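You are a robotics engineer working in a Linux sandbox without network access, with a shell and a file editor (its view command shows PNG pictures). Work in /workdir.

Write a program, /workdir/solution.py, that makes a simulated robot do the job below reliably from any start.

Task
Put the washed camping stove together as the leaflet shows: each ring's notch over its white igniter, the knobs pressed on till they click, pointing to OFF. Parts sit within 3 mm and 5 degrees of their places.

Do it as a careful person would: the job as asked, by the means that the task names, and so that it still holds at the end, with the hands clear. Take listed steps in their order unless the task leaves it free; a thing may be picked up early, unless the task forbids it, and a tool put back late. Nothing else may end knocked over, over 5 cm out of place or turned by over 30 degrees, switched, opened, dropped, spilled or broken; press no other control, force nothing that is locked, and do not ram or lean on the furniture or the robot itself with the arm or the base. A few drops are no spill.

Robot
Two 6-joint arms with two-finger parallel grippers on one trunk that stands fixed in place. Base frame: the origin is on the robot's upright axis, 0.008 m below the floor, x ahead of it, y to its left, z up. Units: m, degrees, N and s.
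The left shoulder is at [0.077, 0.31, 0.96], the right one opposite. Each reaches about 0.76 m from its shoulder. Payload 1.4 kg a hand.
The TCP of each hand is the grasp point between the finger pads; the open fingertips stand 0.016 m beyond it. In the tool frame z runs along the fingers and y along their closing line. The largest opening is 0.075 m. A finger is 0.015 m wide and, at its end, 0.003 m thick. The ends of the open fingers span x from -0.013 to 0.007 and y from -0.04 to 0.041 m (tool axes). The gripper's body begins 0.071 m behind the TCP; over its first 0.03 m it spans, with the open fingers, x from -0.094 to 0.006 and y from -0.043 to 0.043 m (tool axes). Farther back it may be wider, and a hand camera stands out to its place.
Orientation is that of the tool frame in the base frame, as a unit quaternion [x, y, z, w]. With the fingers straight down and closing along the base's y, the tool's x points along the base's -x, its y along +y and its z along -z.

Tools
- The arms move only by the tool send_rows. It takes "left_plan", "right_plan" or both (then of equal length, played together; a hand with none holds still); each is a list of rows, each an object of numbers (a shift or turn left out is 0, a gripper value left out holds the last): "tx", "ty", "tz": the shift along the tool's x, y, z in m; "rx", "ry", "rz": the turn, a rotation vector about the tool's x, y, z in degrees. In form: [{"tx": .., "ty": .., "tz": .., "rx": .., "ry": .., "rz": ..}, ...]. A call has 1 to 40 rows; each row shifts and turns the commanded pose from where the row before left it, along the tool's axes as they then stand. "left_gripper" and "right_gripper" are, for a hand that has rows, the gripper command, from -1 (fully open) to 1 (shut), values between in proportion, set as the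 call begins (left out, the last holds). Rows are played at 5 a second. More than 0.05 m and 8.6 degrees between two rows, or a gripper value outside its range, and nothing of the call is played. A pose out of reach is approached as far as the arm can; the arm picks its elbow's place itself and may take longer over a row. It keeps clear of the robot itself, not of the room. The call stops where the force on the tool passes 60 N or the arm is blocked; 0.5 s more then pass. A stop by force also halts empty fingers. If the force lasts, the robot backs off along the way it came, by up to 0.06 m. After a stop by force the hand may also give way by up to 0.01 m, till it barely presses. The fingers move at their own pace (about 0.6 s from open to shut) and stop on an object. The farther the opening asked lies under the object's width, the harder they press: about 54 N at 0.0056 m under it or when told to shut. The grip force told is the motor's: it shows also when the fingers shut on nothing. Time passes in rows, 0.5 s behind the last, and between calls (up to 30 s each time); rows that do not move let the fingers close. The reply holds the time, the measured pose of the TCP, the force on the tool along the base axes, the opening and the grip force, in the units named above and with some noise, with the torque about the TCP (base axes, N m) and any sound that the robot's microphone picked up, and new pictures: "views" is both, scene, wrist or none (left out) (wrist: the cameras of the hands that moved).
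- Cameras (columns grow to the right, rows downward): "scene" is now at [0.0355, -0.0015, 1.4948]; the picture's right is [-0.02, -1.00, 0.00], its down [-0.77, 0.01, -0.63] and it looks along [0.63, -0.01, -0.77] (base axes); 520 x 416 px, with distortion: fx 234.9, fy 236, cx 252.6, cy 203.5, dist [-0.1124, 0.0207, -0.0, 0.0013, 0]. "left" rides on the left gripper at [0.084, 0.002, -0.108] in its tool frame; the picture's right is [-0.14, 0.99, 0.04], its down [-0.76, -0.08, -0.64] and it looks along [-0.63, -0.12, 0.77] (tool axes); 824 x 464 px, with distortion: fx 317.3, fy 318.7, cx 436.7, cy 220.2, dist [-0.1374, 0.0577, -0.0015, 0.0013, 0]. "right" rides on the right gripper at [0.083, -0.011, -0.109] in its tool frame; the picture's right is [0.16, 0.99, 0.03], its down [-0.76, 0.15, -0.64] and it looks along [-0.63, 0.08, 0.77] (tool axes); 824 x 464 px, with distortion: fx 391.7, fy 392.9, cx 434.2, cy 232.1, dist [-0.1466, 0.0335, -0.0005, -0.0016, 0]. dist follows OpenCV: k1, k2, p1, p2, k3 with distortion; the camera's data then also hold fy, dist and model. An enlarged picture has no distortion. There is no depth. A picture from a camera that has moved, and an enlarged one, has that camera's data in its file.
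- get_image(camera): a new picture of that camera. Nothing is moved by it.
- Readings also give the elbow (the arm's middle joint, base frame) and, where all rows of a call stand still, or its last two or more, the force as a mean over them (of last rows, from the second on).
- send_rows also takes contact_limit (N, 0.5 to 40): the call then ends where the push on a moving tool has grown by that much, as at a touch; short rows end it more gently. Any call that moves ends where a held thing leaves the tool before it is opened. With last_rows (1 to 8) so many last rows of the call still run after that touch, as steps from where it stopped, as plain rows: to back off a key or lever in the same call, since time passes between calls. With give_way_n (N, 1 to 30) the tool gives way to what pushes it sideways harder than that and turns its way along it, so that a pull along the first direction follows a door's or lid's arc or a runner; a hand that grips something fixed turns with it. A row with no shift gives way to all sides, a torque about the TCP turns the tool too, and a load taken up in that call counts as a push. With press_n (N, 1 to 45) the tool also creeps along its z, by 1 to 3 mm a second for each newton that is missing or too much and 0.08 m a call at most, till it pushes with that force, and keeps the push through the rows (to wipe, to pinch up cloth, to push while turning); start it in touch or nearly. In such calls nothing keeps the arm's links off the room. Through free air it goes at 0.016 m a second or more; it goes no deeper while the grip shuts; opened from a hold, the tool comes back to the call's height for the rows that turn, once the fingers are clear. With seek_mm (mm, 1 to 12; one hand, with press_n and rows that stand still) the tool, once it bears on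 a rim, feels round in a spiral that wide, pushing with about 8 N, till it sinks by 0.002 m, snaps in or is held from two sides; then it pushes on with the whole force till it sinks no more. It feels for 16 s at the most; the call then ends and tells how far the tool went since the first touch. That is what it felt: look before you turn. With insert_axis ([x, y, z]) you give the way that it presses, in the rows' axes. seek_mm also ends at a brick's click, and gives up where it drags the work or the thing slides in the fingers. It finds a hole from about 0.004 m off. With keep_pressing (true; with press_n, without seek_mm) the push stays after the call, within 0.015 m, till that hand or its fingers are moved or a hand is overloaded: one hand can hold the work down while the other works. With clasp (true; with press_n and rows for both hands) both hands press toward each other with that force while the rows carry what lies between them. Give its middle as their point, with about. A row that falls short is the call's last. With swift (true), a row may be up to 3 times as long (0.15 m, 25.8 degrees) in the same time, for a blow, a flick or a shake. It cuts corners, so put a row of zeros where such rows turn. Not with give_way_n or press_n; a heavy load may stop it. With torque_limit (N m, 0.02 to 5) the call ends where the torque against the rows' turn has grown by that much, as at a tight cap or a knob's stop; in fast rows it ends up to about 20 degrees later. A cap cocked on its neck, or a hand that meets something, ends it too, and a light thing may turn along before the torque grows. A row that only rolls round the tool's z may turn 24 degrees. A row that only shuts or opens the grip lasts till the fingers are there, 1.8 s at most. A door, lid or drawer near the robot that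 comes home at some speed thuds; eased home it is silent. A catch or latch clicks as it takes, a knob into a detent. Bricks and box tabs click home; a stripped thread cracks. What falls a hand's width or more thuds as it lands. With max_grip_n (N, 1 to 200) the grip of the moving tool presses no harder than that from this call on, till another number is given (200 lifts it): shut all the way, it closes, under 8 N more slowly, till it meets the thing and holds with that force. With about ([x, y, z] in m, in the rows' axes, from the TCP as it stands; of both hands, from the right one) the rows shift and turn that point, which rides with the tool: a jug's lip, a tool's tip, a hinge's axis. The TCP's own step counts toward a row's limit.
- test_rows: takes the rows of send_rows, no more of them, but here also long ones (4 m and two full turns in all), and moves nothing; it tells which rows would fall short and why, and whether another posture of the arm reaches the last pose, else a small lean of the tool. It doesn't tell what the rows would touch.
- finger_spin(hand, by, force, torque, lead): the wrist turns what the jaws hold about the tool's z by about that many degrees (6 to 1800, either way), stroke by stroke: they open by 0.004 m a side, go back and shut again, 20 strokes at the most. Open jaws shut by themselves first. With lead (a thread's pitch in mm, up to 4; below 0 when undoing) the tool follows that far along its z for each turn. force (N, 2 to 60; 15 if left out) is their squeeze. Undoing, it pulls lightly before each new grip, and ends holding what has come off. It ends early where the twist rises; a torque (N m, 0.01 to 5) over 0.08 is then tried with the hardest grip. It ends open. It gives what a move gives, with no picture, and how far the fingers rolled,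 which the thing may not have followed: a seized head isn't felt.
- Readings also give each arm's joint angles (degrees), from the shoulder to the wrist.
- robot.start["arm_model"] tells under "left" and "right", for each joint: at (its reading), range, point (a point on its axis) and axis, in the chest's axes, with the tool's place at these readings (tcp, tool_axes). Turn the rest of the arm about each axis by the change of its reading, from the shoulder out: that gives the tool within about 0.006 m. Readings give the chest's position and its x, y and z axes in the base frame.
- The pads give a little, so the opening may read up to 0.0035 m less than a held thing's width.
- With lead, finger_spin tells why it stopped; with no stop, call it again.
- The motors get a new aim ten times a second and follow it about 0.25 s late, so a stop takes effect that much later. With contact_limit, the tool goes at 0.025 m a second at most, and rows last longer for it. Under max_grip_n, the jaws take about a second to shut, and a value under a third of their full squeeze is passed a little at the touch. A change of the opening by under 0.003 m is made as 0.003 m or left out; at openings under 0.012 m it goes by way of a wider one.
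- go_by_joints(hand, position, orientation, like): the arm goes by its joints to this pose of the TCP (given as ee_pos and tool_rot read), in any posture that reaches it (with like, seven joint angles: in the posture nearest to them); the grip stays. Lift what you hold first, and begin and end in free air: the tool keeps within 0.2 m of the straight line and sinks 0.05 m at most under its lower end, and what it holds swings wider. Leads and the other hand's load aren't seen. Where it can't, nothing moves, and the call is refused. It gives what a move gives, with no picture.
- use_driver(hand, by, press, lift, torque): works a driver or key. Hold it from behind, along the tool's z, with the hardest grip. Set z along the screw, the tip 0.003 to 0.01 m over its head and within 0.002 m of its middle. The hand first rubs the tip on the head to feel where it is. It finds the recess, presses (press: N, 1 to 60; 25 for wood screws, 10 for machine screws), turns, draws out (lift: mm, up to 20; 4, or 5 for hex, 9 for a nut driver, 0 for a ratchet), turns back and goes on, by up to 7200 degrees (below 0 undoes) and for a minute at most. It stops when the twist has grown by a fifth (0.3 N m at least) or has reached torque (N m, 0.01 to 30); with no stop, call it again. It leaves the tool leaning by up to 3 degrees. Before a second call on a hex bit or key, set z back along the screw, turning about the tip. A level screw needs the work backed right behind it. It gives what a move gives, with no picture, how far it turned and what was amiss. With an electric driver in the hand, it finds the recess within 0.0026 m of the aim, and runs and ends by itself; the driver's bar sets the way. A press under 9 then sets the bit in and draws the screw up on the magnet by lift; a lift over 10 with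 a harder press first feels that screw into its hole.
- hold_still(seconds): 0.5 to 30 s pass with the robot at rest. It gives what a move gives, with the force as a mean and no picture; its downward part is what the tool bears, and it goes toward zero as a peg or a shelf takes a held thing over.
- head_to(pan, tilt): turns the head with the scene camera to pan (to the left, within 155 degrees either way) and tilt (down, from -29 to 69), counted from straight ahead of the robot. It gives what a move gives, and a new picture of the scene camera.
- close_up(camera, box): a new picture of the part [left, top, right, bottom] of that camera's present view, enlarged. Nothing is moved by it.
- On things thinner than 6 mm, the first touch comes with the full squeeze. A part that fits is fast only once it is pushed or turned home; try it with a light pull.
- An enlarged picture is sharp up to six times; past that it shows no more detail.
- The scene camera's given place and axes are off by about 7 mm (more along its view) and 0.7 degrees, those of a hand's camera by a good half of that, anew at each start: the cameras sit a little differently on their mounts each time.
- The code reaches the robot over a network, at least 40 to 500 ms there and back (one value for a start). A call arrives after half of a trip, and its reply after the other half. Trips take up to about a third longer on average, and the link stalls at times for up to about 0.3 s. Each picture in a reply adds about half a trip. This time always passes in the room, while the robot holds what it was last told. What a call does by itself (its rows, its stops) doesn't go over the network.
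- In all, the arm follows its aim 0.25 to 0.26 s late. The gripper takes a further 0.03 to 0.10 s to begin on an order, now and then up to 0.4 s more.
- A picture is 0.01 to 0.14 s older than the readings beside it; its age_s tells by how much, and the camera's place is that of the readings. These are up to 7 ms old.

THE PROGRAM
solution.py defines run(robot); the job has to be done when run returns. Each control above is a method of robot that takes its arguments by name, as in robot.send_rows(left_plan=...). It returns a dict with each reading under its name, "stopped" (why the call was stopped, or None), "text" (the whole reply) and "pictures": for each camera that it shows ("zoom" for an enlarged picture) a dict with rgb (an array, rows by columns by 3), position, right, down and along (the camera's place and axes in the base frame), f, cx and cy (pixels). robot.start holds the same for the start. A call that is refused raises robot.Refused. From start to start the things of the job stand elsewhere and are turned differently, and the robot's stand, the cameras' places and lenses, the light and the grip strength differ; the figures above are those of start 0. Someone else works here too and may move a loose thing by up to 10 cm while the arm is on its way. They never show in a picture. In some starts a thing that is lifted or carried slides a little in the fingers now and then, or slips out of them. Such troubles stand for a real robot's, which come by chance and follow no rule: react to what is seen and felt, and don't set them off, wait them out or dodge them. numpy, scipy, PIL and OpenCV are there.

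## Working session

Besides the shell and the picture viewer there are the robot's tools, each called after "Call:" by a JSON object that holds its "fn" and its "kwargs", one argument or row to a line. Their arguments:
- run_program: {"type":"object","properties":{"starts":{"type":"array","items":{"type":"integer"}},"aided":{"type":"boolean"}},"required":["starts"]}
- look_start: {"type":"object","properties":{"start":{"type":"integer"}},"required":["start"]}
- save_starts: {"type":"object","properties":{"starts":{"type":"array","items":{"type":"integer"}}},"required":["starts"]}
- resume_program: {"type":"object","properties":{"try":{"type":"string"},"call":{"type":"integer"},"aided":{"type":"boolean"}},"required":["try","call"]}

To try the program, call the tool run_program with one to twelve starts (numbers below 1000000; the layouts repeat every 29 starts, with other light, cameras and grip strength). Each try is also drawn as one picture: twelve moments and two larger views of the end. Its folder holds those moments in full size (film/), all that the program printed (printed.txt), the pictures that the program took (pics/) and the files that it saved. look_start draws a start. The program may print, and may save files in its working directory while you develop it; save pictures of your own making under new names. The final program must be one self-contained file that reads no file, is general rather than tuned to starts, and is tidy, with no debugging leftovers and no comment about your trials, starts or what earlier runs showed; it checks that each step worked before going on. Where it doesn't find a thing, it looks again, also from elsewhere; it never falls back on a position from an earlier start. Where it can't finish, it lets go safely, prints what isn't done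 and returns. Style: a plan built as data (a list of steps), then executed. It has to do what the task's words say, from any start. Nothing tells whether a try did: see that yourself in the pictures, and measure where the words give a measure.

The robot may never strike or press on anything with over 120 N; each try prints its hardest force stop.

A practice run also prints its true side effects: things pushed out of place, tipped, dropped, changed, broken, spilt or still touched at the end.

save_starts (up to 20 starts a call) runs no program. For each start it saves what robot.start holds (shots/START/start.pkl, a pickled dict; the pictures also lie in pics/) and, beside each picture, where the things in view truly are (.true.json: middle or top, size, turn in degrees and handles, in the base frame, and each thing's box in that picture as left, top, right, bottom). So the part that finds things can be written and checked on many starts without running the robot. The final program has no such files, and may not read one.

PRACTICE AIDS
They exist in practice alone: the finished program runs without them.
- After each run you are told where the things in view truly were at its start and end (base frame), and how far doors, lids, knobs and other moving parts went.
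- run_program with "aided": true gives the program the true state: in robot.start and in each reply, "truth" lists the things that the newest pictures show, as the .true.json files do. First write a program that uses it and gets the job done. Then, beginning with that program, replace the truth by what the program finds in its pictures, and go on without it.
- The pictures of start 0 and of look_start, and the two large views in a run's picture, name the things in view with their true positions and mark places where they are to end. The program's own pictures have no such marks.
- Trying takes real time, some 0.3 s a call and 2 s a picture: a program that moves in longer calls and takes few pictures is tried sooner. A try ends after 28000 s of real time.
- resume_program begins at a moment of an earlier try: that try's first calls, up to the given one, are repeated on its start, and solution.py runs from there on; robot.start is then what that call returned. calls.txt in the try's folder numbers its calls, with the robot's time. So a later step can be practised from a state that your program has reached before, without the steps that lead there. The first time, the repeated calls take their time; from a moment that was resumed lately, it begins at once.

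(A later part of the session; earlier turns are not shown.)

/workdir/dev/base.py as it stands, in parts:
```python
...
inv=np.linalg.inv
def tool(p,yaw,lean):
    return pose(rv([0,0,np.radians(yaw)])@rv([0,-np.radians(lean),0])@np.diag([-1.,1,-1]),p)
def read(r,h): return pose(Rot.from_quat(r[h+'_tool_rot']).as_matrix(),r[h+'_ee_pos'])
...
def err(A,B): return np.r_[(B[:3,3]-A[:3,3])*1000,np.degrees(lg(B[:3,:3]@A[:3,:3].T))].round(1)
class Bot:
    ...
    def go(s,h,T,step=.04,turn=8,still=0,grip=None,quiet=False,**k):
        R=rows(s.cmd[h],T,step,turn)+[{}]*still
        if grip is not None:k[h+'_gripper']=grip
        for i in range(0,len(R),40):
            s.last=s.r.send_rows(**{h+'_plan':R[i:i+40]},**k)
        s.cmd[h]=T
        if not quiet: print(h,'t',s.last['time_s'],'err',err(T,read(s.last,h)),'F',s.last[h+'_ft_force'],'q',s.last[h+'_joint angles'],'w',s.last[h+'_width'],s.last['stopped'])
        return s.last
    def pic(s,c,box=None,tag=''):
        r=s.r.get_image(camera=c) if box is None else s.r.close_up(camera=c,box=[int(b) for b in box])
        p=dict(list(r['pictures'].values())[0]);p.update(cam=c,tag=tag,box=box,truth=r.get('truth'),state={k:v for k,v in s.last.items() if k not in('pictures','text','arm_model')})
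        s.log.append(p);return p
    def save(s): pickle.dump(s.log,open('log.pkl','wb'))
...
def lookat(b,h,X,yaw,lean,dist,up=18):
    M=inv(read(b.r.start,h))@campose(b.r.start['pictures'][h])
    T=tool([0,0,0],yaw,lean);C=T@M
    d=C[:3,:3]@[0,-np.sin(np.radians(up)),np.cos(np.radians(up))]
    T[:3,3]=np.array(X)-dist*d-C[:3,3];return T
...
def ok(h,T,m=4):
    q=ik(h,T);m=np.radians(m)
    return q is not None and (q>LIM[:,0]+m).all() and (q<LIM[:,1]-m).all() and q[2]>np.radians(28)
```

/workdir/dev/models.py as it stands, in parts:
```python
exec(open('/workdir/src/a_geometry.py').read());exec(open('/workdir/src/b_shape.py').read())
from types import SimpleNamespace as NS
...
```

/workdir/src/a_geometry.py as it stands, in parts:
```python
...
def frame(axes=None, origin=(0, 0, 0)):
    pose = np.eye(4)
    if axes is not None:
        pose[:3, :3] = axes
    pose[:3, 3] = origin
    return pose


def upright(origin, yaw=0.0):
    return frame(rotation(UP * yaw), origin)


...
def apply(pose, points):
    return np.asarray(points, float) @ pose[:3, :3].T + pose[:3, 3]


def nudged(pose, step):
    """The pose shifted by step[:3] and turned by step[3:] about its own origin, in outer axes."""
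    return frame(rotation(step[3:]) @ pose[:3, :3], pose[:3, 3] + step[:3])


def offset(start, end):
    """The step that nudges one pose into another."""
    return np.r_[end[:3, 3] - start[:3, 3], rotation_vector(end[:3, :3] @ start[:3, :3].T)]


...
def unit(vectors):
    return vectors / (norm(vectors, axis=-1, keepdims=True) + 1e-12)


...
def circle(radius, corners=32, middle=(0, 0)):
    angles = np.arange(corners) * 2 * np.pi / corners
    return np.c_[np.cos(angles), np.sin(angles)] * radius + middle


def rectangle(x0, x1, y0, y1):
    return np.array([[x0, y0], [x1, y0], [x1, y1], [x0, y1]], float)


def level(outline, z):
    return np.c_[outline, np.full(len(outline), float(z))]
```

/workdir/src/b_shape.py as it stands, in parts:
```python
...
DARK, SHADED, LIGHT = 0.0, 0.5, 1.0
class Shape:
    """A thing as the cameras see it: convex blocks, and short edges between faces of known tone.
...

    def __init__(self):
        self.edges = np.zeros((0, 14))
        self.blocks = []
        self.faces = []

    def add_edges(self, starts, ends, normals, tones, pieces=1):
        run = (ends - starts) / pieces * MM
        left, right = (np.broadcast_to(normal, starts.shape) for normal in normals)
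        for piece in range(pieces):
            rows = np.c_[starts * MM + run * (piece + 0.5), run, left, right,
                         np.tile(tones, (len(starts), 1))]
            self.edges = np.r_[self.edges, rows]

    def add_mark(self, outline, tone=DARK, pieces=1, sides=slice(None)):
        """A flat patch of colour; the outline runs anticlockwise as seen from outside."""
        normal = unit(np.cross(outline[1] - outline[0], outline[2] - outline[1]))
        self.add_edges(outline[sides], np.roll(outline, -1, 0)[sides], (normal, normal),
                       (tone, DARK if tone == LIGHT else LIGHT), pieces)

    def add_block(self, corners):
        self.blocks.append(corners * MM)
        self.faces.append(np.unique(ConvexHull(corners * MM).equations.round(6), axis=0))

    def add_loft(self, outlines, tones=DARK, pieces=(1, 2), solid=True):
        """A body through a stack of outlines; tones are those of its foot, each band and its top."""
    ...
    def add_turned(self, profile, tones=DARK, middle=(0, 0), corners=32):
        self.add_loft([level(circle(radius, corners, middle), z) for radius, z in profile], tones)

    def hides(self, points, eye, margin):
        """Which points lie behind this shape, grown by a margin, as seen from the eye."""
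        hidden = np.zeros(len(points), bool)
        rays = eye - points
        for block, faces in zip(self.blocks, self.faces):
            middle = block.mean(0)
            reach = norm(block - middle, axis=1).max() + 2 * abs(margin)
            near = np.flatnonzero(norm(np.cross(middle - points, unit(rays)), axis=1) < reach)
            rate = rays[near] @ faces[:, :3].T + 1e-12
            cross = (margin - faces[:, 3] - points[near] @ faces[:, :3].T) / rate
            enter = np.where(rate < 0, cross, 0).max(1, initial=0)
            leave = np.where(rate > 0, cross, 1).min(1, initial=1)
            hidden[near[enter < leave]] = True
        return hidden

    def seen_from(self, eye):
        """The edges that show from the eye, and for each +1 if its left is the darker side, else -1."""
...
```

View /workdir/v/a.png

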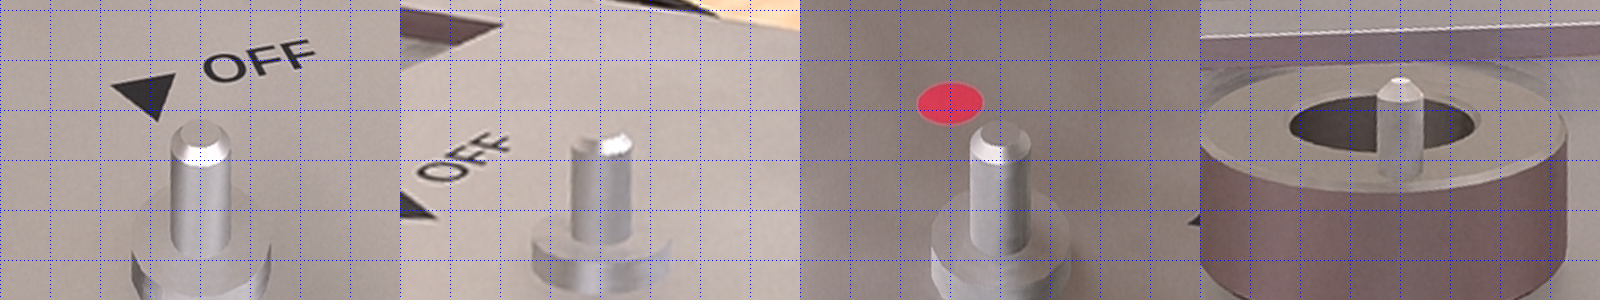

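```bash
cd /workdir; python3 - <<'E'
s=open('src/b_shape.py').read()
s=s.replace('''    def __init__(self):
        self.edges''','''    def __init__(self, tint=(0.5, 0.5, 0.0)):
        self.tint = tint
        self.edges''')
s=s.replace('''    def hides(self, points, eye, margin):''','''    def scaled(self, scale):
        shape = Shape(self.tint)
        shape.edges = np.c_[self.edges[:, :6] * scale, self.edges[:, 6:]]
        shape.blocks = [block * scale for block in self.blocks]
        shape.faces = [faces * [1, 1, 1, scale] for faces in self.faces]
        return shape

    def hides(self, points, eye, margin):''')
open('src/b_shape.py','w').write(s)
E
cat > src/c_models.py <<'E'
# ---------------------------------------------------------------- the stove, its parts and the fingers

# Nominal millimetres. The stove's frame lies in the middle of its top plate, x to the right, y to the back.
STOVE_HALF, STOVE_HEIGHT = (240, 120), 56.5
BAYS, BURNER_Y, SPINDLE_Y = (-155, 0, 155), 33.6, -86.4
WELL_HALF, WELL_DEPTH, BURNER_TOP, SPINDLE_TOP, COLLAR_TOP = 65.5, 4.9, 8.9, 12.7, 2.8
DOTS = ((-24.9, -86.35, 3.84), (-17.0, -107.85, 2.26))
RING_RADIUS = {"small": 19, "medium": 23, "large": 27}
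RING_SLOTS = {"small": 16, "medium": 19, "large": 22}
RING_SPIGOT, RING_TOP, CAP_SPIGOT = 11, 25, 5


def stove_shape(sizes):
    shape = Shape(tint=(0.0, 0.8, 0.2))
    wall = np.array([[-60, WELL_HALF, -WELL_DEPTH], [60, WELL_HALF, -WELL_DEPTH],
                     [60, WELL_HALF, -0.4], [-60, WELL_HALF, -0.4]])
    for x, size in zip(BAYS, sizes):
        radius, middle = RING_RADIUS[size] + 0.9, (x, BURNER_Y)
        for dx, y, dot_radius in DOTS:
            shape.add_mark(level(circle(dot_radius, 20, (x + dx, y)), 0))
        shape.add_mark(level([[x, -66.42], [x + 4.36, -58.26], [x - 4.36, -58.26]], 0), pieces=5)
        for side in range(4):
            shape.add_mark(apply(upright([*middle, 0], side * np.pi / 2), wall), pieces=16, sides=[0, 2])
        shape.add_loft([level(circle(radius, 48, middle), z) for z in (-WELL_DEPTH, 8.0)],
                       (LIGHT, SHADED, LIGHT), solid=False)
        shape.add_block(np.vstack([level(circle(radius, 12, middle), z) for z in (-WELL_DEPTH, 7.0)]))
        add_bore(shape, radius / 2 + 0.15, 8.1, middle)
    shape.add_mark(np.array([[-230, -120.4, -45.4], [230, -120.4, -45.4],
                             [230, -120.4, -0.9], [-230, -120.4, -0.9]]), pieces=40, sides=[2])
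    return shape


def add_bore(shape, radius, z, middle=(0, 0)):
    """The mouth of a round hole, whose far wall shows darker than the face around it."""
    rim, inward = level(circle(radius, 32, middle), z), -level(circle(1, 32), 0)
    shape.add_edges(rim, np.roll(rim, -1, 0), (inward, inward), (SHADED, LIGHT))


def slot_angles(size):
    """Where a ring's flame slots lie, counted from its notch."""
    first = np.arcsin(3.5 / RING_RADIUS[size]) + 12.2 * DEG
    return np.linspace(first, 2 * np.pi - first, RING_SLOTS[size])


def ring_shape(size):
    """A burner ring standing on its spigot, with the notch toward -y."""
    shape, radius = Shape(), RING_RADIUS[size]
    side = np.array([[radius + 0.1, y, z] for y, z in rectangle(-0.8, 0.8, 20.3, RING_TOP)])
    top = level(rectangle(radius - 1.9, radius + 0.1, -0.8, 0.8), RING_TOP)
    for angle in slot_angles(size):
        turn = upright((0, 0, 0), angle - np.pi / 2)
        shape.add_mark(apply(turn, top), sides=[0, 2, 3])
        shape.add_mark(apply(turn, side), sides=[1, 3], pieces=2)
        shape.add_mark(apply(turn, side), sides=[0])
    shape.add_mark(level(circle(radius / 2 - 4.0, 24), 18.2))
    add_bore(shape, radius - 8.15, RING_TOP - 0.45)
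    inner, outer = circle(radius - 7.8, 12), circle(radius - 0.5, 12)
    for i in range(12):
        wall = np.array([inner[i - 1], inner[i], outer[i], outer[i - 1]])
        shape.add_block(np.r_[level(wall, RING_SPIGOT), level(wall, RING_TOP - 0.3)])
    shape.add_block(np.r_[level(circle(radius / 2, 12), 0), level(circle(radius / 2, 12), 17)])
    shape.add_block(np.r_[level(inner, RING_SPIGOT), level(inner, 17)])
    return shape


def cap_shape(size):
    shape, radius = Shape(), RING_RADIUS[size] + 2
    shape.add_turned([(radius, CAP_SPIGOT), (radius, 9.15), (radius - 1, 9.9), (radius * 0.6, 10.6), (1, 11)],
                     corners=64)
    shape.add_turned([(radius - 11.2, 0.2), (radius - 11.2, CAP_SPIGOT + 1)])
    return shape


def knob_shape():
    """A knob with its white pointer toward +y."""
    def bar(x, y, cut, z):
        half = np.array([[x, cut - y], [x, y - cut], [x - cut, y], [cut - x, y]])
        return level(np.r_[half, -half], z)

    shape = Shape()
    shape.add_turned([(18, 0), (18, 10), (16, 12.2)], corners=48)
    shape.add_loft([bar(5.7, 16.7, 1.6, 11), bar(5.7, 16.7, 1.6, 22.7), bar(4.35, 14.6, 1, 24.6)], pieces=(3, 3))
    shape.add_mark(level(rectangle(-1.53, 1.53, 3.1, 15.5), 25.05), LIGHT, pieces=5)
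    return shape


def support_shape():
    shape = Shape()
    bars = ((rectangle(57.75, 64.25, -64.25, 64.25), 0.3, 6.95, (14, 1)),
            (rectangle(54.1, 64.0, -3.75, 3.75), 2.0, 44.2, (1, 6)),
            (rectangle(21.6, 64.0, -3.75, 3.75), 36.3, 44.2, (6, 2)))
    for side, (outline, foot, top, pieces) in itertools.product(range(4), bars):
        turn = upright((0, 0, 0), side * np.pi / 2)
        shape.add_loft([apply(turn, level(outline, z)) for z in (foot, top)], pieces=pieces)
    shape.edges = shape.edges[norm(shape.edges[:, 3:6], axis=1) > 1.0 * MM]
    return shape


def finger_shape(width):
    """Both fingers in the tool frame; a section is z, back x, front x, inner y, outer y."""
    sections = ((-53, -80, 6.6, 2.4, 24.7), (-35, -49.9, 6.6, 2.4, 17.25), (-11, -28.8, 6.6, 0.55, 7.3),
                (15, -6.3, 6.8, 0, 2.5), (16.2, -3.95, 5.0, 0, 2.45))
    shape, half = Shape(), width / MM / 2
    for side in (1, -1):
        stack = [level(rectangle(back, front, *sorted([side * (half + inner), side * (half + outer)])), z)
                 for z, back, front, inner, outer in sections]
        shape.add_loft(stack, pieces=(3, 10), solid=False)
        for lower, upper in zip(stack, stack[1:]):
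            shape.add_block(np.r_[lower, upper])
    shape.edges = shape.edges[(shape.edges[:, 2] > -52.9 * MM) & (shape.edges[:, 0] > -40 * MM)]
    shape.add_block(np.vstack([level(rectangle(-96, 7, -half - 27, half + 27), z) for z in (-200, -54)]))
    return shape
E
cat > src/d_vision.py <<'E'
# ---------------------------------------------------------------- vision

class View:
    """One picture. told is the camera's pose as the robot reports it, pose the best known one."""

    def __init__(self, picture):
        self.rgb = picture["rgb"]
        self.size = np.array(self.rgb.shape[1::-1])
        self.focal = np.array([picture["f"], picture.get("fy", picture["f"])])
        self.middle = np.array([picture["cx"], picture["cy"]])
        self.dist = picture.get("dist", np.zeros(5))
        axes = Rotation.from_matrix(np.c_[picture["right"], picture["down"], picture["along"]])
        self.told = self.pose = frame(axes.as_matrix(), picture["position"])
        self.cache = {}

    @property
    def eye(self):
        return self.pose[:3, 3]

    def project(self, points):
        local = (points - self.eye) @ self.pose[:3, :3]
        depth = np.maximum(local[..., 2], 1e-4)
        x, y = local[..., 0] / depth, local[..., 1] / depth
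        k1, k2, p1, p2, k3 = self.dist
        r = np.minimum(x * x + y * y, 3.5)
        gain = 1 + r * (k1 + r * (k2 + r * k3)) + 2 * np.clip(p1 * y + p2 * x, -0.1, 0.1)
        return np.stack([x * gain + p2 * r, y * gain + p1 * r], -1) * self.focal + self.middle

    def holds(self, pixels, border=3):
        return ((pixels > border) & (pixels < self.size - 1 - border)).all(-1)

    def pixel_size(self, points):
        return np.maximum((points - self.eye) @ self.pose[:3, 2], 0.02) / self.focal[0]

    def grey(self, tint, blur):
        if (tint, blur) not in self.cache:
            grey = self.rgb.astype(np.float32) @ np.array(tint, np.float32)
            self.cache[tint, blur] = cv2.GaussianBlur(grey, (0, 0), blur)
        return self.cache[tint, blur]

    def slopes(self, tint, blur):
        """The direction of the brightness gradient, fading out where the contrast is weak."""
        if ("slopes", tint, blur) not in self.cache:
            slopes = np.dstack(np.gradient(self.grey(tint, blur))[::-1])
            self.cache["slopes", tint, blur] = slopes / np.hypot(norm(slopes, axis=2), 6 / blur)[..., None]
        return self.cache["slopes", tint, blur]


def sample(image, pixels, method=cv2.INTER_LINEAR):
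    return cv2.remap(image, np.clip(pixels, -9, 9999).astype(np.float32), None, method)


def visible_edges(shape, pose, eye, screens):
    """Middles and runs (darker side on the left) of the edges that no screen hides, in the shape's frame."""
    shown, sign = shape.seen_from(apply(inv(pose), eye))
    points, runs = shape.edges[shown, :3], shape.edges[shown, 3:6] * sign[:, None]
    for screen, place in screens:
        free = ~screen.hides(apply(inv(place) @ pose, points), apply(inv(place), eye), 1.2 * MM)
        points, runs = points[free], runs[free]
    return points, runs


def drawn(view, pose, points, runs):
    """Edges in a picture: their pixels, their normals toward the light side, and their lengths."""
    pixels = view.project(apply(pose, points))
    along = (view.project(apply(pose, points + runs / 10)) - pixels) * 10
    return pixels, unit(along)[:, ::-1] * [-1, 1], norm(along, axis=1)


def grid(reach, step, axes=np.eye(3)[:2]):
    ticks = np.arange(-np.ceil(reach / step), np.ceil(reach / step) + 1) * step
    return np.array(list(itertools.product(ticks, repeat=len(axes)))) @ axes


def match(view, shape, poses, shifts, grain, screens=()):
    """Slide the shape by each shift from each pose; (score, pose) of every pose's best, the best first."""
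    results = []
    for pose in poses:
        points, runs = visible_edges(shape, pose, view.eye, screens)
        pixels, normals, lengths = drawn(view, pose, points, runs)
        used = np.flatnonzero(view.holds(pixels))
        used = used[::1 + len(used) // 300]
        if len(used) < 12:
            continue
        points = apply(pose, points[used])
        blur = max(0.75, round(2 * grain / np.median(view.pixel_size(points))) / 2)
        weights = np.minimum(lengths[used], 4 * blur)
        slopes = sample(view.slopes(shape.tint, blur), view.project(points + shifts[:, None]))
        scores = dot(slopes, normals[used]) @ weights / weights.sum()
        results.append((scores.max(), frame(origin=shifts[scores.argmax()]) @ pose))
    return sorted(results, key=lambda result: -result[0])


def nearest_steps(grey, pixels, normals, lengths, reach):
    """Along each normal, the strongest nearby step from dark to light: its pixel and its steepness."""
    ticks = np.arange(-reach - 1, reach + 1.01, 0.5)
    across = pixels[:, None] + normals[:, None] * ticks[:, None]
    along = (normals[:, ::-1] * [1, -1] * np.minimum(lengths, 8)[:, None])[:, None]
    profile = sum(sample(grey, across + along * share, cv2.INTER_CUBIC) for share in (-0.25, 0, 0.25)) / 3
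    slope = profile[:, 2:] - profile[:, :-2]
    before, here, after, ticks = slope[:, :-2], slope[:, 1:-1], slope[:, 2:], ticks[2:-2]
    peaks = np.where((here >= before) & (here > after), here, 0)
    best = np.arange(len(pixels)), (peaks * np.exp(-(ticks / reach) ** 2)).argmax(1)
    bend = np.minimum(before[best] - 2 * here[best] + after[best], -1e-6)
    shift = ticks[best[1]] + np.clip((before[best] - after[best]) / bend, -1, 1) / 4
    return pixels + normals * shift[:, None], peaks[best]


@dataclass
class Fit:
    pose: np.ndarray
    share: float = 0.0       # of the edges that should show, those found in place
    count: int = 0
    doubt: np.ndarray = field(default_factory=lambda: np.eye(6))


def fit(views, shape, guess, spread, reaches, screens=(), about=None, start=None):
    """Lay a shape's edges on those of pictures taken from one place.

    spread is how far the guess may be off along and round the axes of the frame `about`
    (by default upright at the guess); reaches are the search widths of the rounds, in metres.
    """
    about = frame(origin=guess[:3, 3]) if about is None else about
    prior = np.diag(np.asarray(spread, float) ** -2)
    step = np.zeros(6) if start is None else offset(np.eye(4), inv(about) @ start @ inv(guess) @ about)
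    result = Fit(guess)

    def moved(by):
        return about @ nudged(np.eye(4), by) @ inv(about) @ guess

    for reach in reaches:
        pose = moved(step)
        points, runs = visible_edges(shape, pose, views[0].eye, screens)
        seen, facts = [], []
        for view in views:
            pixels, normals, lengths = drawn(view, pose, points, runs)
            used = view.holds(pixels, 5)
            if used.sum() < 4:
                continue
            pixel = view.pixel_size(apply(pose, points[used]))
            width = max(2, round(reach / np.median(pixel)))
            found, steepness = nearest_steps(view.grey(shape.tint, 0.75), pixels[used], normals[used],
                                             lengths[used], width)
            seen.append((view, points[used], found, normals[used]))
            facts.append(np.c_[np.minimum(lengths[used] / 3, 1), steepness > 2.5,
                               np.hypot(0.25, 0.1 * MM / pixel), np.full(len(found), width)])
        if not seen:
            return Fit(guess)
        weight, sharp, noise, width = np.vstack(facts).T

        def misses(by):
            place = moved(by)
            return np.concatenate([dot(view.project(apply(place, where)) - found, normals)
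                                   for view, where, found, normals in seen])

        for narrowing in (2, 4, 6, 8):
            miss = misses(step)
            slope = np.array([misses(step + tiny) - miss for tiny in np.eye(6) * 1e-6]) * 1e6
            trust = weight * sharp / noise ** 2 / (1 + (miss / np.maximum(2 * noise, width / narrowing)) ** 2) ** 2
            doubt = inv(slope * trust @ slope.T / 4 + prior)
            step = step - doubt @ (slope * trust @ miss / 4 + prior @ step)
        good = sharp * (abs(misses(step)) < 3 * noise)
        result = Fit(moved(step), good @ weight / weight.sum(), int(good @ weight), doubt)
    return result


class Plan:
    """Pictures laid out on a level plane, as seen from above."""

    CORNER, CELL, CELLS = np.array([0.14, -0.9]), 1.6 * MM, (510, 1150)

    def __init__(self, views, height):
        self.height = height
        points = self.place(np.dstack(np.indices(self.CELLS)))
        self.rgb = np.zeros((*self.CELLS, 3), np.float32)
        self.known = np.zeros(self.CELLS, bool)
        for view in views:
            pixels = view.project(points)
            inside = view.holds(pixels)
            self.rgb[inside] = sample(view.rgb, pixels)[inside]
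            self.known |= inside

    def place(self, cells):
        flat = self.CORNER + cells * self.CELL
        return np.concatenate([flat, np.full_like(flat[..., :1], self.height)], -1)

    def at(self, image, points):
        return sample(image, ((points[..., :2] - self.CORNER) / self.CELL)[None, :, ::-1])[0]

    def blurred(self, image, size):
        return cv2.GaussianBlur(image, (0, 0), size / self.CELL)

    def disc(self, size):
        return cv2.getStructuringElement(cv2.MORPH_ELLIPSE, (int(size / self.CELL) | 1,) * 2)

    def peaks(self, image, apart, least, most):
        """Places of the highest local maxima that lie some way apart."""
        cells = np.argwhere((image >= cv2.dilate(image, self.disc(apart))) & (image > least) & self.known)
        chosen = []
        for point in self.place(cells[np.argsort(-image[tuple(cells.T)])]):
            if len(chosen) < most and all(norm(point - other) > apart for other in chosen):
                chosen.append(point)
        return chosen


def stove_guesses(views, height):
    """(pose, scale) at which the red dots on the stove's top would explain small red spots."""
    plan = Plan(views, height)
    red = plan.blurred((plan.rgb[..., 0] - plan.rgb[..., 1]) / (plan.rgb.sum(2) + 60), 1.2 * MM)
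    rim = plan.disc(22 * MM)
    rim[1:-1, 1:-1] &= 1 - cv2.erode(rim, np.ones((3, 3)))[1:-1, 1:-1]
    spots = red - cv2.dilate(red, rim)
    nearby = np.clip(cv2.dilate(spots, plan.disc(10 * MM)), 0, 0.08)
    dots = np.array([[bay + x, y, 0] for bay in BAYS for x, y, _ in DOTS]) * MM
    guesses = []
    for left, right in itertools.permutations(plan.peaks(spots, 15 * MM, 0.03, 40), 2):
        scale = norm(right - left) / (BAYS[2] * MM)
        if 0.8 < scale < 1.25:
            for first in (0, 2):
                pose = upright(left, np.arctan2(*(right - left)[1::-1])) @ frame(origin=-dots[first] * scale)
                guesses.append((plan.at(nearby, apply(pose, dots * scale)).sum(), pose, scale))
    return [guess[1:] for guess in sorted(guesses, key=lambda guess: -guess[0])[:4]]
E
cat > solution.py <<'E'
import sys,os,time; sys.path.insert(0,'/workdir/dev')
from base import Bot,tool,lookat,ok,err,read
for f in('a_geometry','b_shape','c_models','d_vision'): exec(open(f'/workdir/src/{f}.py').read())
def run(robot):
    b=Bot(robot)
    b.go('right',tool([.145,-.535,1.02],-70,0),quiet=True);b.go('left',tool([.145,.535,1.02],70,0),quiet=True)
    robot.head_to(pan=5,tilt=56)
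    p=b.pic('scene');v=View(p);vs=[v]
    y=v.project(np.array([.53,.05,.75]))[1]
    for x in(0,165,330): vs.append(View(b.pic('scene',[x,y-76,x+190,y+76],'tile')))
    t=time.time();G=stove_guesses(vs,.795);S=stove_shape(['medium','small','large'])
    F=[(fit(vs[1:],S.scaled(s),g,[.02]*3+[.02,.02,.1],[.006,.004,.002,.002]),s) for g,s in G[:2]]
    f,s=max(F,key=lambda a:a[0].share);print([(round(a.share,2),round(s,3)) for a,s in F],time.time()-t)
    W=f.pose
    for x in(-.12,.12):
        u=v.project(apply(W,[x,0,0]));b.pic('scene',[u[0]-52,u[1]-42,u[0]+52,u[1]+42],'stove')
    b.log[0]['W']=W;b.log[0]['s']=s
    rng=np.random.default_rng(0)
    for h,sg in(('left',1),('right',-1)):
        home=b.cmd[h];n=0
        b.go(h,tool([.35,sg*.3,1.0],0,10),quiet=True)
        while n<12:
            X=apply(W,[rng.uniform(-.2,.2),rng.uniform(-.08,.03),0]);a=np.degrees(np.arctan2(X[1]-sg*.3,X[0]-.06))
            T=lookat(b,h,X,a+rng.uniform(-60,60),rng.uniform(0,40),rng.uniform(.17,.33),10);T[2,3]=max(T[2,3],.88)
            if not ok(h,T,8) or abs(T[1,3]-sg*.3)>.42: continue
            if np.abs(err(b.cmd[h],read(b.last,h))).max()>9: b.cmd[h]=read(b.last,h);print('resync')
            b.go(h,T,still=1,quiet=True);b.pic(h,tag='cal');n+=1
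            if n%4==0:
                for d in([0,0,-.01],[.003,0,0],[0,.003,0],[-.003,-.003,0]):
                    T=frame(origin=d)@T;b.go(h,T,still=1,quiet=True);b.pic(h,tag='small')
        b.go(h,tool([.35,sg*.3,1.0],0,10),quiet=True);b.go(h,home,quiet=True)
    b.save()
E
```

```text
(no output)
```

Call:
{"fn": "run_program", "kwargs": {
  "starts": [0,6,9,11],
  "aided": true
}}

```text
start 0: the program ran to its end; ended at 107 s after 111 calls; force stops 0; side effects: none; picture: runs/011_start0/film.png
truly, at the start (base frame, m): medium burner ring middle [0.492, 0.27, 0.76], turned -93.0 degrees; medium burner cap middle [0.449, 0.019, 0.753], turned -111.0 degrees; pan support middle [0.608, 0.555, 0.769], turned -28.0 degrees; small burner ring middle [0.549, -0.299, 0.76], turned -165.0 degrees; small burner cap middle [0.405, -0.358, 0.753], turned 18.0 degrees; pan support middle [0.744, 0.464, 0.769], turned 139.0 degrees; large burner ring middle [0.487, -0.423, 0.76], turned 15.0 degrees; large burner cap middle [0.452, 0.11, 0.753], turned -72.0 degrees; pan support middle [0.696, -0.331, 0.769], turned 121.0 degrees; stove knob middle [0.492, 0.177, 0.76], turned 113.0 degrees; stove knob middle [0.391, -0.196, 0.76], turned -54.0 degrees; stove knob middle [0.42, -0.095, 0.76], turned -20.0 degrees; camping stove middle [0.653, 0.065, 0.784], turned -98.0 degrees
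truly, at the end (base frame, m): medium burner ring middle [0.492, 0.27, 0.76], turned -93.0 degrees; medium burner cap middle [0.449, 0.019, 0.753], turned -111.0 degrees; pan support middle [0.608, 0.555, 0.769], turned -28.0 degrees; small burner ring middle [0.549, -0.299, 0.76], turned -165.0 degrees; small burner cap middle [0.405, -0.358, 0.753], turned 18.0 degrees; pan support middle [0.744, 0.464, 0.769], turned 139.0 degrees; large burner ring middle [0.487, -0.423, 0.76], turned 15.0 degrees; large burner cap middle [0.452, 0.11, 0.753], turned -72.0 degrees; pan support middle [0.696, -0.331, 0.769], turned 121.0 degrees; stove knob middle [0.492, 0.177, 0.76], turned 113.0 degrees; stove knob middle [0.391, -0.196, 0.76], turned -54.0 degrees; stove knob middle [0.42, -0.095, 0.76], turned -20.0 degrees
[(np.float64(0.89), np.float64(0.959)), (np.float64(0.89), np.float64(0.961))] 0.23521971702575684

start 6: the program ran to its end; ended at 146 s after 111 calls; force stops 0; side effects: none; picture: runs/011_start6/film.png
truly, at the start (base frame, m): medium burner ring middle [0.499, -0.262, 0.744], turned -81.0 degrees; medium burner cap middle [0.425, -0.378, 0.736], turned -94.0 degrees; pan support middle [0.524, 0.484, 0.754], turned -157.0 degrees; small burner ring middle [0.41, -0.138, 0.744], turned 130.0 degrees; small burner cap middle [0.39, 0.023, 0.736], turned 72.0 degrees; pan support middle [0.783, 0.384, 0.754], turned -102.0 degrees; large burner ring middle [0.395, -0.295, 0.744], turned 0.0 degrees; large burner cap middle [0.431, 0.27, 0.736], turned -15.0 degrees; pan support middle [0.744, -0.294, 0.754], turned 8.0 degrees; stove knob middle [0.438, 0.334, 0.744], turned -29.0 degrees; stove knob middle [0.453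, 0.197, 0.744], turned -163.0 degrees; stove knob middle [0.335, -0.398, 0.744], turned 133.0 degrees; camping stove middle [0.62, 0.063, 0.77], turned -100.0 degrees
truly, at the end (base frame, m): medium burner ring middle [0.499, -0.262, 0.744], turned -81.0 degrees; medium burner cap middle [0.425, -0.378, 0.736], turned -94.0 degrees; pan support middle [0.524, 0.484, 0.754], turned -157.0 degrees; small burner ring middle [0.41, -0.138, 0.744], turned 130.0 degrees; small burner cap middle [0.39, 0.023, 0.736], turned 72.0 degrees; pan support middle [0.783, 0.384, 0.754], turned -102.0 degrees; large burner ring middle [0.395, -0.295, 0.744], turned 0.0 degrees; large burner cap middle [0.431, 0.27, 0.736], turned -15.0 degrees; pan support middle [0.744, -0.294, 0.754], turned 8.0 degrees; stove knob middle [0.438, 0.334, 0.744], turned -29.0 degrees; stove knob middle [0.453, 0.197, 0.744], turned -163.0 degrees; stove knob middle [0.335, -0.398, 0.744], turned 133.0 degrees
[(np.float64(0.9), np.float64(1.039)), (np.float64(0.9), np.float64(1.039))] 0.25374531745910645

start 9: the program ran to its end; ended at 129 s after 111 calls; force stops 0; side effects: none; picture: runs/011_start9/film.png
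truly, at the start (base frame, m): medium burner ring middle [0.503, -0.19, 0.75], turned 76.0 degrees; medium burner cap middle [0.364, 0.411, 0.742], turned 4.0 degrees; pan support middle [0.372, 0.567, 0.761], turned -100.0 degrees; small burner ring middle [0.356, 0.168, 0.75], turned 1.0 degrees; small burner cap middle [0.345, 0.057, 0.742], turned -85.0 degrees; pan support middle [0.563, 0.546, 0.761], turned -6.0 degrees; large burner ring middle [0.391, -0.294, 0.75], turned 80.0 degrees; large burner cap middle [0.36, -0.079, 0.742], turned -40.0 degrees; pan support middle [0.702, -0.234, 0.761], turned 4.0 degrees; stove knob middle [0.335, 0.274, 0.75], turned -77.0 degrees; stove knob middle [0.408, -0.367, 0.75], turned -147.0 degrees; stove knob middle [0.568, -0.276, 0.75], turned 141.0 degrees; camping stove middle [0.57, 0.142, 0.777], turned -85.0 degrees
truly, at the end (base frame, m): medium burner ring middle [0.503, -0.19, 0.75], turned 76.0 degrees; medium burner cap middle [0.364, 0.411, 0.742], turned 4.0 degrees; pan support middle [0.372, 0.567, 0.761], turned -100.0 degrees; small burner ring middle [0.356, 0.168, 0.75], turned 1.0 degrees; small burner cap middle [0.345, 0.057, 0.742], turned -85.0 degrees; pan support middle [0.563, 0.546, 0.761], turned -6.0 degrees; large burner ring middle [0.391, -0.294, 0.75], turned 80.0 degrees; large burner cap middle [0.36, -0.079, 0.742], turned -40.0 degrees; pan support middle [0.702, -0.234, 0.761], turned 4.0 degrees; stove knob middle [0.335, 0.274, 0.75], turned -77.0 degrees; stove knob middle [0.408, -0.367, 0.75], turned -147.0 degrees; stove knob middle [0.568, -0.276, 0.75], turned 141.0 degrees
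[(np.float64(0.93), np.float64(1.097)), (np.float64(0.93), np.float64(1.097))] 0.23231959342956543

start 11: the program ran to its end; ended at 108 s after 111 calls; force stops 0; side effects: none; picture: runs/011_start11/film.png
truly, at the start (base frame, m): medium burner ring middle [0.339, -0.281, 0.756], turned 146.0 degrees; medium burner cap middle [0.368, -0.132, 0.748], turned 100.0 degrees; pan support middle [0.475, 0.317, 0.767], turned -15.0 degrees; small burner ring middle [0.464, -0.395, 0.756], turned -72.0 degrees; small burner cap middle [0.421, 0.128, 0.748], turned -163.0 degrees; pan support middle [0.749, 0.28, 0.767], turned -16.0 degrees; large burner ring middle [0.52, 0.466, 0.756], turned 158.0 degrees; large burner cap middle [0.347, -0.385, 0.748], turned -100.0 degrees; pan support middle [0.62, -0.426, 0.767], turned 117.0 degrees; stove knob middle [0.43, -0.342, 0.756], turned -61.0 degrees; stove knob middle [0.351, -0.033, 0.756], turned -121.0 degrees; stove knob middle [0.366, -0.559, 0.756], turned 6.0 degrees; camping stove middle [0.578, -0.047, 0.783], turned -98.0 degrees
truly, at the end (base frame, m): medium burner ring middle [0.339, -0.281, 0.756], turned 146.0 degrees; medium burner cap middle [0.368, -0.132, 0.748], turned 100.0 degrees; pan support middle [0.475, 0.317, 0.767], turned -15.0 degrees; small burner ring middle [0.464, -0.395, 0.756], turned -72.0 degrees; small burner cap middle [0.421, 0.128, 0.748], turned -163.0 degrees; pan support middle [0.749, 0.28, 0.767], turned -16.0 degrees; large burner ring middle [0.52, 0.466, 0.756], turned 158.0 degrees; large burner cap middle [0.347, -0.385, 0.748], turned -100.0 degrees; pan support middle [0.62, -0.426, 0.767], turned 117.0 degrees; stove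 knob middle [0.43, -0.342, 0.756], turned -61.0 degrees; stove knob middle [0.351, -0.033, 0.756], turned -121.0 degrees; stove knob middle [0.366, -0.559, 0.756], turned 6.0 degrees
[(np.float64(0.92), np.float64(1.092)), (np.float64(0.92), np.float64(1.083))] 0.27715635299682617
```

```bash
cd /workdir; ls runs
```

```text
002_start1
004_start3
006_start3
007_start25
008_start25
009_start25
010_start25
011_start0
011_start11
011_start6
011_start9
```

```bash
cd /workdir && ls && ls src dev runs v && cat src/a_geometry.py src/b_shape.py
```

```text
dev
pics
runs
shots
solution.py
src
start0
v
dev:
__pycache__
base.py
ef.py
kin0.py
lay.py
m1.py
m2.py
m3.py
m4.py
m5.py
m6.py
models.py
mont.py
overview.py

runs:
002_start1
004_start3
006_start3
007_start25
008_start25
009_start25
010_start25
011_start0
011_start11
011_start6
011_start9

src:
a_geometry.py
b_shape.py
c_models.py
d_vision.py

v:
a.png
b.png
ov0.png
ov12.png
ov24.png
stovefit.pkl
import itertools
from dataclasses import dataclass, field

import cv2
import numpy as np
from scipy.spatial import ConvexHull
from scipy.spatial.transform import Rotation

MM = 0.001
DEG = np.pi / 180
UP = np.array([0.0, 0.0, 1.0])
inv = np.linalg.inv
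norm = np.linalg.norm


# ---------------------------------------------------------------- geometry

def rotation(vector):
    return cv2.Rodrigues(np.array(vector, float))[0]


def rotation_vector(matrix):
    return Rotation.from_matrix(matrix[:3, :3]).as_rotvec()


def frame(axes=None, origin=(0, 0, 0)):
    pose = np.eye(4)
    if axes is not None:
        pose[:3, :3] = axes
    pose[:3, 3] = origin
    return pose


def upright(origin, yaw=0.0):
    return frame(rotation(UP * yaw), origin)


def raised(pose, height):
    return frame(origin=UP * height) @ pose


def apply(pose, points):
    return np.asarray(points, float) @ pose[:3, :3].T + pose[:3, 3]


def nudged(pose, step):
    """The pose shifted by step[:3] and turned by step[3:] about its own origin, in outer axes."""
    return frame(rotation(step[3:]) @ pose[:3, :3], pose[:3, 3] + step[:3])


def offset(start, end):
    """The step that nudges one pose into another."""
    return np.r_[end[:3, 3] - start[:3, 3], rotation_vector(end[:3, :3] @ start[:3, :3].T)]


def yaw_of(pose):
    return np.arctan2(pose[1, 0] - pose[0, 1], pose[0, 0] + pose[1, 1])


def tilt_of(pose):
    return np.arccos(np.clip(pose[2, 2], -1, 1))


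def wrapped(angle, period=2 * np.pi):
    return (angle + period / 2) % period - period / 2


def unit(vectors):
    return vectors / (norm(vectors, axis=-1, keepdims=True) + 1e-12)


def dot(a, b):
    return np.einsum("...i,...i->...", a, b)


def circle(radius, corners=32, middle=(0, 0)):
    angles = np.arange(corners) * 2 * np.pi / corners
    return np.c_[np.cos(angles), np.sin(angles)] * radius + middle


def rectangle(x0, x1, y0, y1):
    return np.array([[x0, y0], [x1, y0], [x1, y1], [x0, y1]], float)


def level(outline, z):
    return np.c_[outline, np.full(len(outline), float(z))]
# ---------------------------------------------------------------- shapes

DARK, SHADED, LIGHT = 0.0, 0.5, 1.0


class Shape:
    """A thing as the cameras see it: convex blocks, and short edges between faces of known tone.

    It is drawn in millimetres at nominal size and stored in metres. Each edge row holds its
    middle, its run, the normals of the faces on its left and right, and their two tones.
    """

    def __init__(self, tint=(0.5, 0.5, 0.0)):
        self.tint = tint
        self.edges = np.zeros((0, 14))
        self.blocks = []
        self.faces = []

    def add_edges(self, starts, ends, normals, tones, pieces=1):
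        run = (ends - starts) / pieces * MM
        left, right = (np.broadcast_to(normal, starts.shape) for normal in normals)
        for piece in range(pieces):
            rows = np.c_[starts * MM + run * (piece + 0.5), run, left, right,
                         np.tile(tones, (len(starts), 1))]
            self.edges = np.r_[self.edges, rows]

    def add_mark(self, outline, tone=DARK, pieces=1, sides=slice(None)):
        """A flat patch of colour; the outline runs anticlockwise as seen from outside."""
        normal = unit(np.cross(outline[1] - outline[0], outline[2] - outline[1]))
        self.add_edges(outline[sides], np.roll(outline, -1, 0)[sides], (normal, normal),
                       (tone, DARK if tone == LIGHT else LIGHT), pieces)

    def add_block(self, corners):
        self.blocks.append(corners * MM)
        self.faces.append(np.unique(ConvexHull(corners * MM).equations.round(6), axis=0))

    def add_loft(self, outlines, tones=DARK, pieces=(1, 2), solid=True):
        """A body through a stack of outlines; tones are those of its foot, each band and its top."""
        stack = np.array(outlines, float)
        ahead = np.roll(stack, -1, 1)
        axis = np.tile(unit(stack[-1].mean(0) - stack[0].mean(0)), (1, stack.shape[1], 1))
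        normals = np.r_[-axis, unit(np.cross((ahead - stack)[:-1], np.diff(stack, axis=0))), axis]
        tones = np.broadcast_to(tones, len(normals))
        for i, outline in enumerate(stack):
            self.add_edges(outline, ahead[i], normals[[i + 1, i]], tones[[i + 1, i]], pieces[0])
            if i:
                self.add_edges(stack[i - 1], outline, (np.roll(normals[i], 1, 0), normals[i]),
                               tones[[i, i]], pieces[1])
        if solid:
            self.add_block(stack.reshape(-1, 3))

    def add_turned(self, profile, tones=DARK, middle=(0, 0), corners=32):
        self.add_loft([level(circle(radius, corners, middle), z) for radius, z in profile], tones)

    def scaled(self, scale):
        shape = Shape(self.tint)
        shape.edges = np.c_[self.edges[:, :6] * scale, self.edges[:, 6:]]
        shape.blocks = [block * scale for block in self.blocks]
        shape.faces = [faces * [1, 1, 1, scale] for faces in self.faces]
        return shape

    def hides(self, points, eye, margin):
        """Which points lie behind this shape, grown by a margin, as seen from the eye."""
        hidden = np.zeros(len(points), bool)
        rays = eye - points
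        for block, faces in zip(self.blocks, self.faces):
            middle = block.mean(0)
            reach = norm(block - middle, axis=1).max() + 2 * abs(margin)
            near = np.flatnonzero(norm(np.cross(middle - points, unit(rays)), axis=1) < reach)
            rate = rays[near] @ faces[:, :3].T + 1e-12
            cross = (margin - faces[:, 3] - points[near] @ faces[:, :3].T) / rate
            enter = np.where(rate < 0, cross, 0).max(1, initial=0)
            leave = np.where(rate > 0, cross, 1).min(1, initial=1)
            hidden[near[enter < leave]] = True
        return hidden

    def seen_from(self, eye):
        """The edges that show from the eye, and for each +1 if its left is the darker side, else -1."""
        sight = unit(eye - self.edges[:, :3])
        facing = np.c_[dot(sight, self.edges[:, 6:9]), dot(sight, self.edges[:, 9:12])] > 0
        left, right = np.where(facing, self.edges[:, 12:], LIGHT).T
        shown = np.flatnonzero(left != right)
        # An outline is lost in front of the same shape as well as behind it.
        start = np.where(facing[shown].all(1), 0.5 * MM, -0.3)[:, None]
        shown = shown[~self.hides(self.edges[shown, :3] + sight[shown] * start, eye, -0.05 * MM)]
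        return shown, np.sign(right - left)[shown]
```

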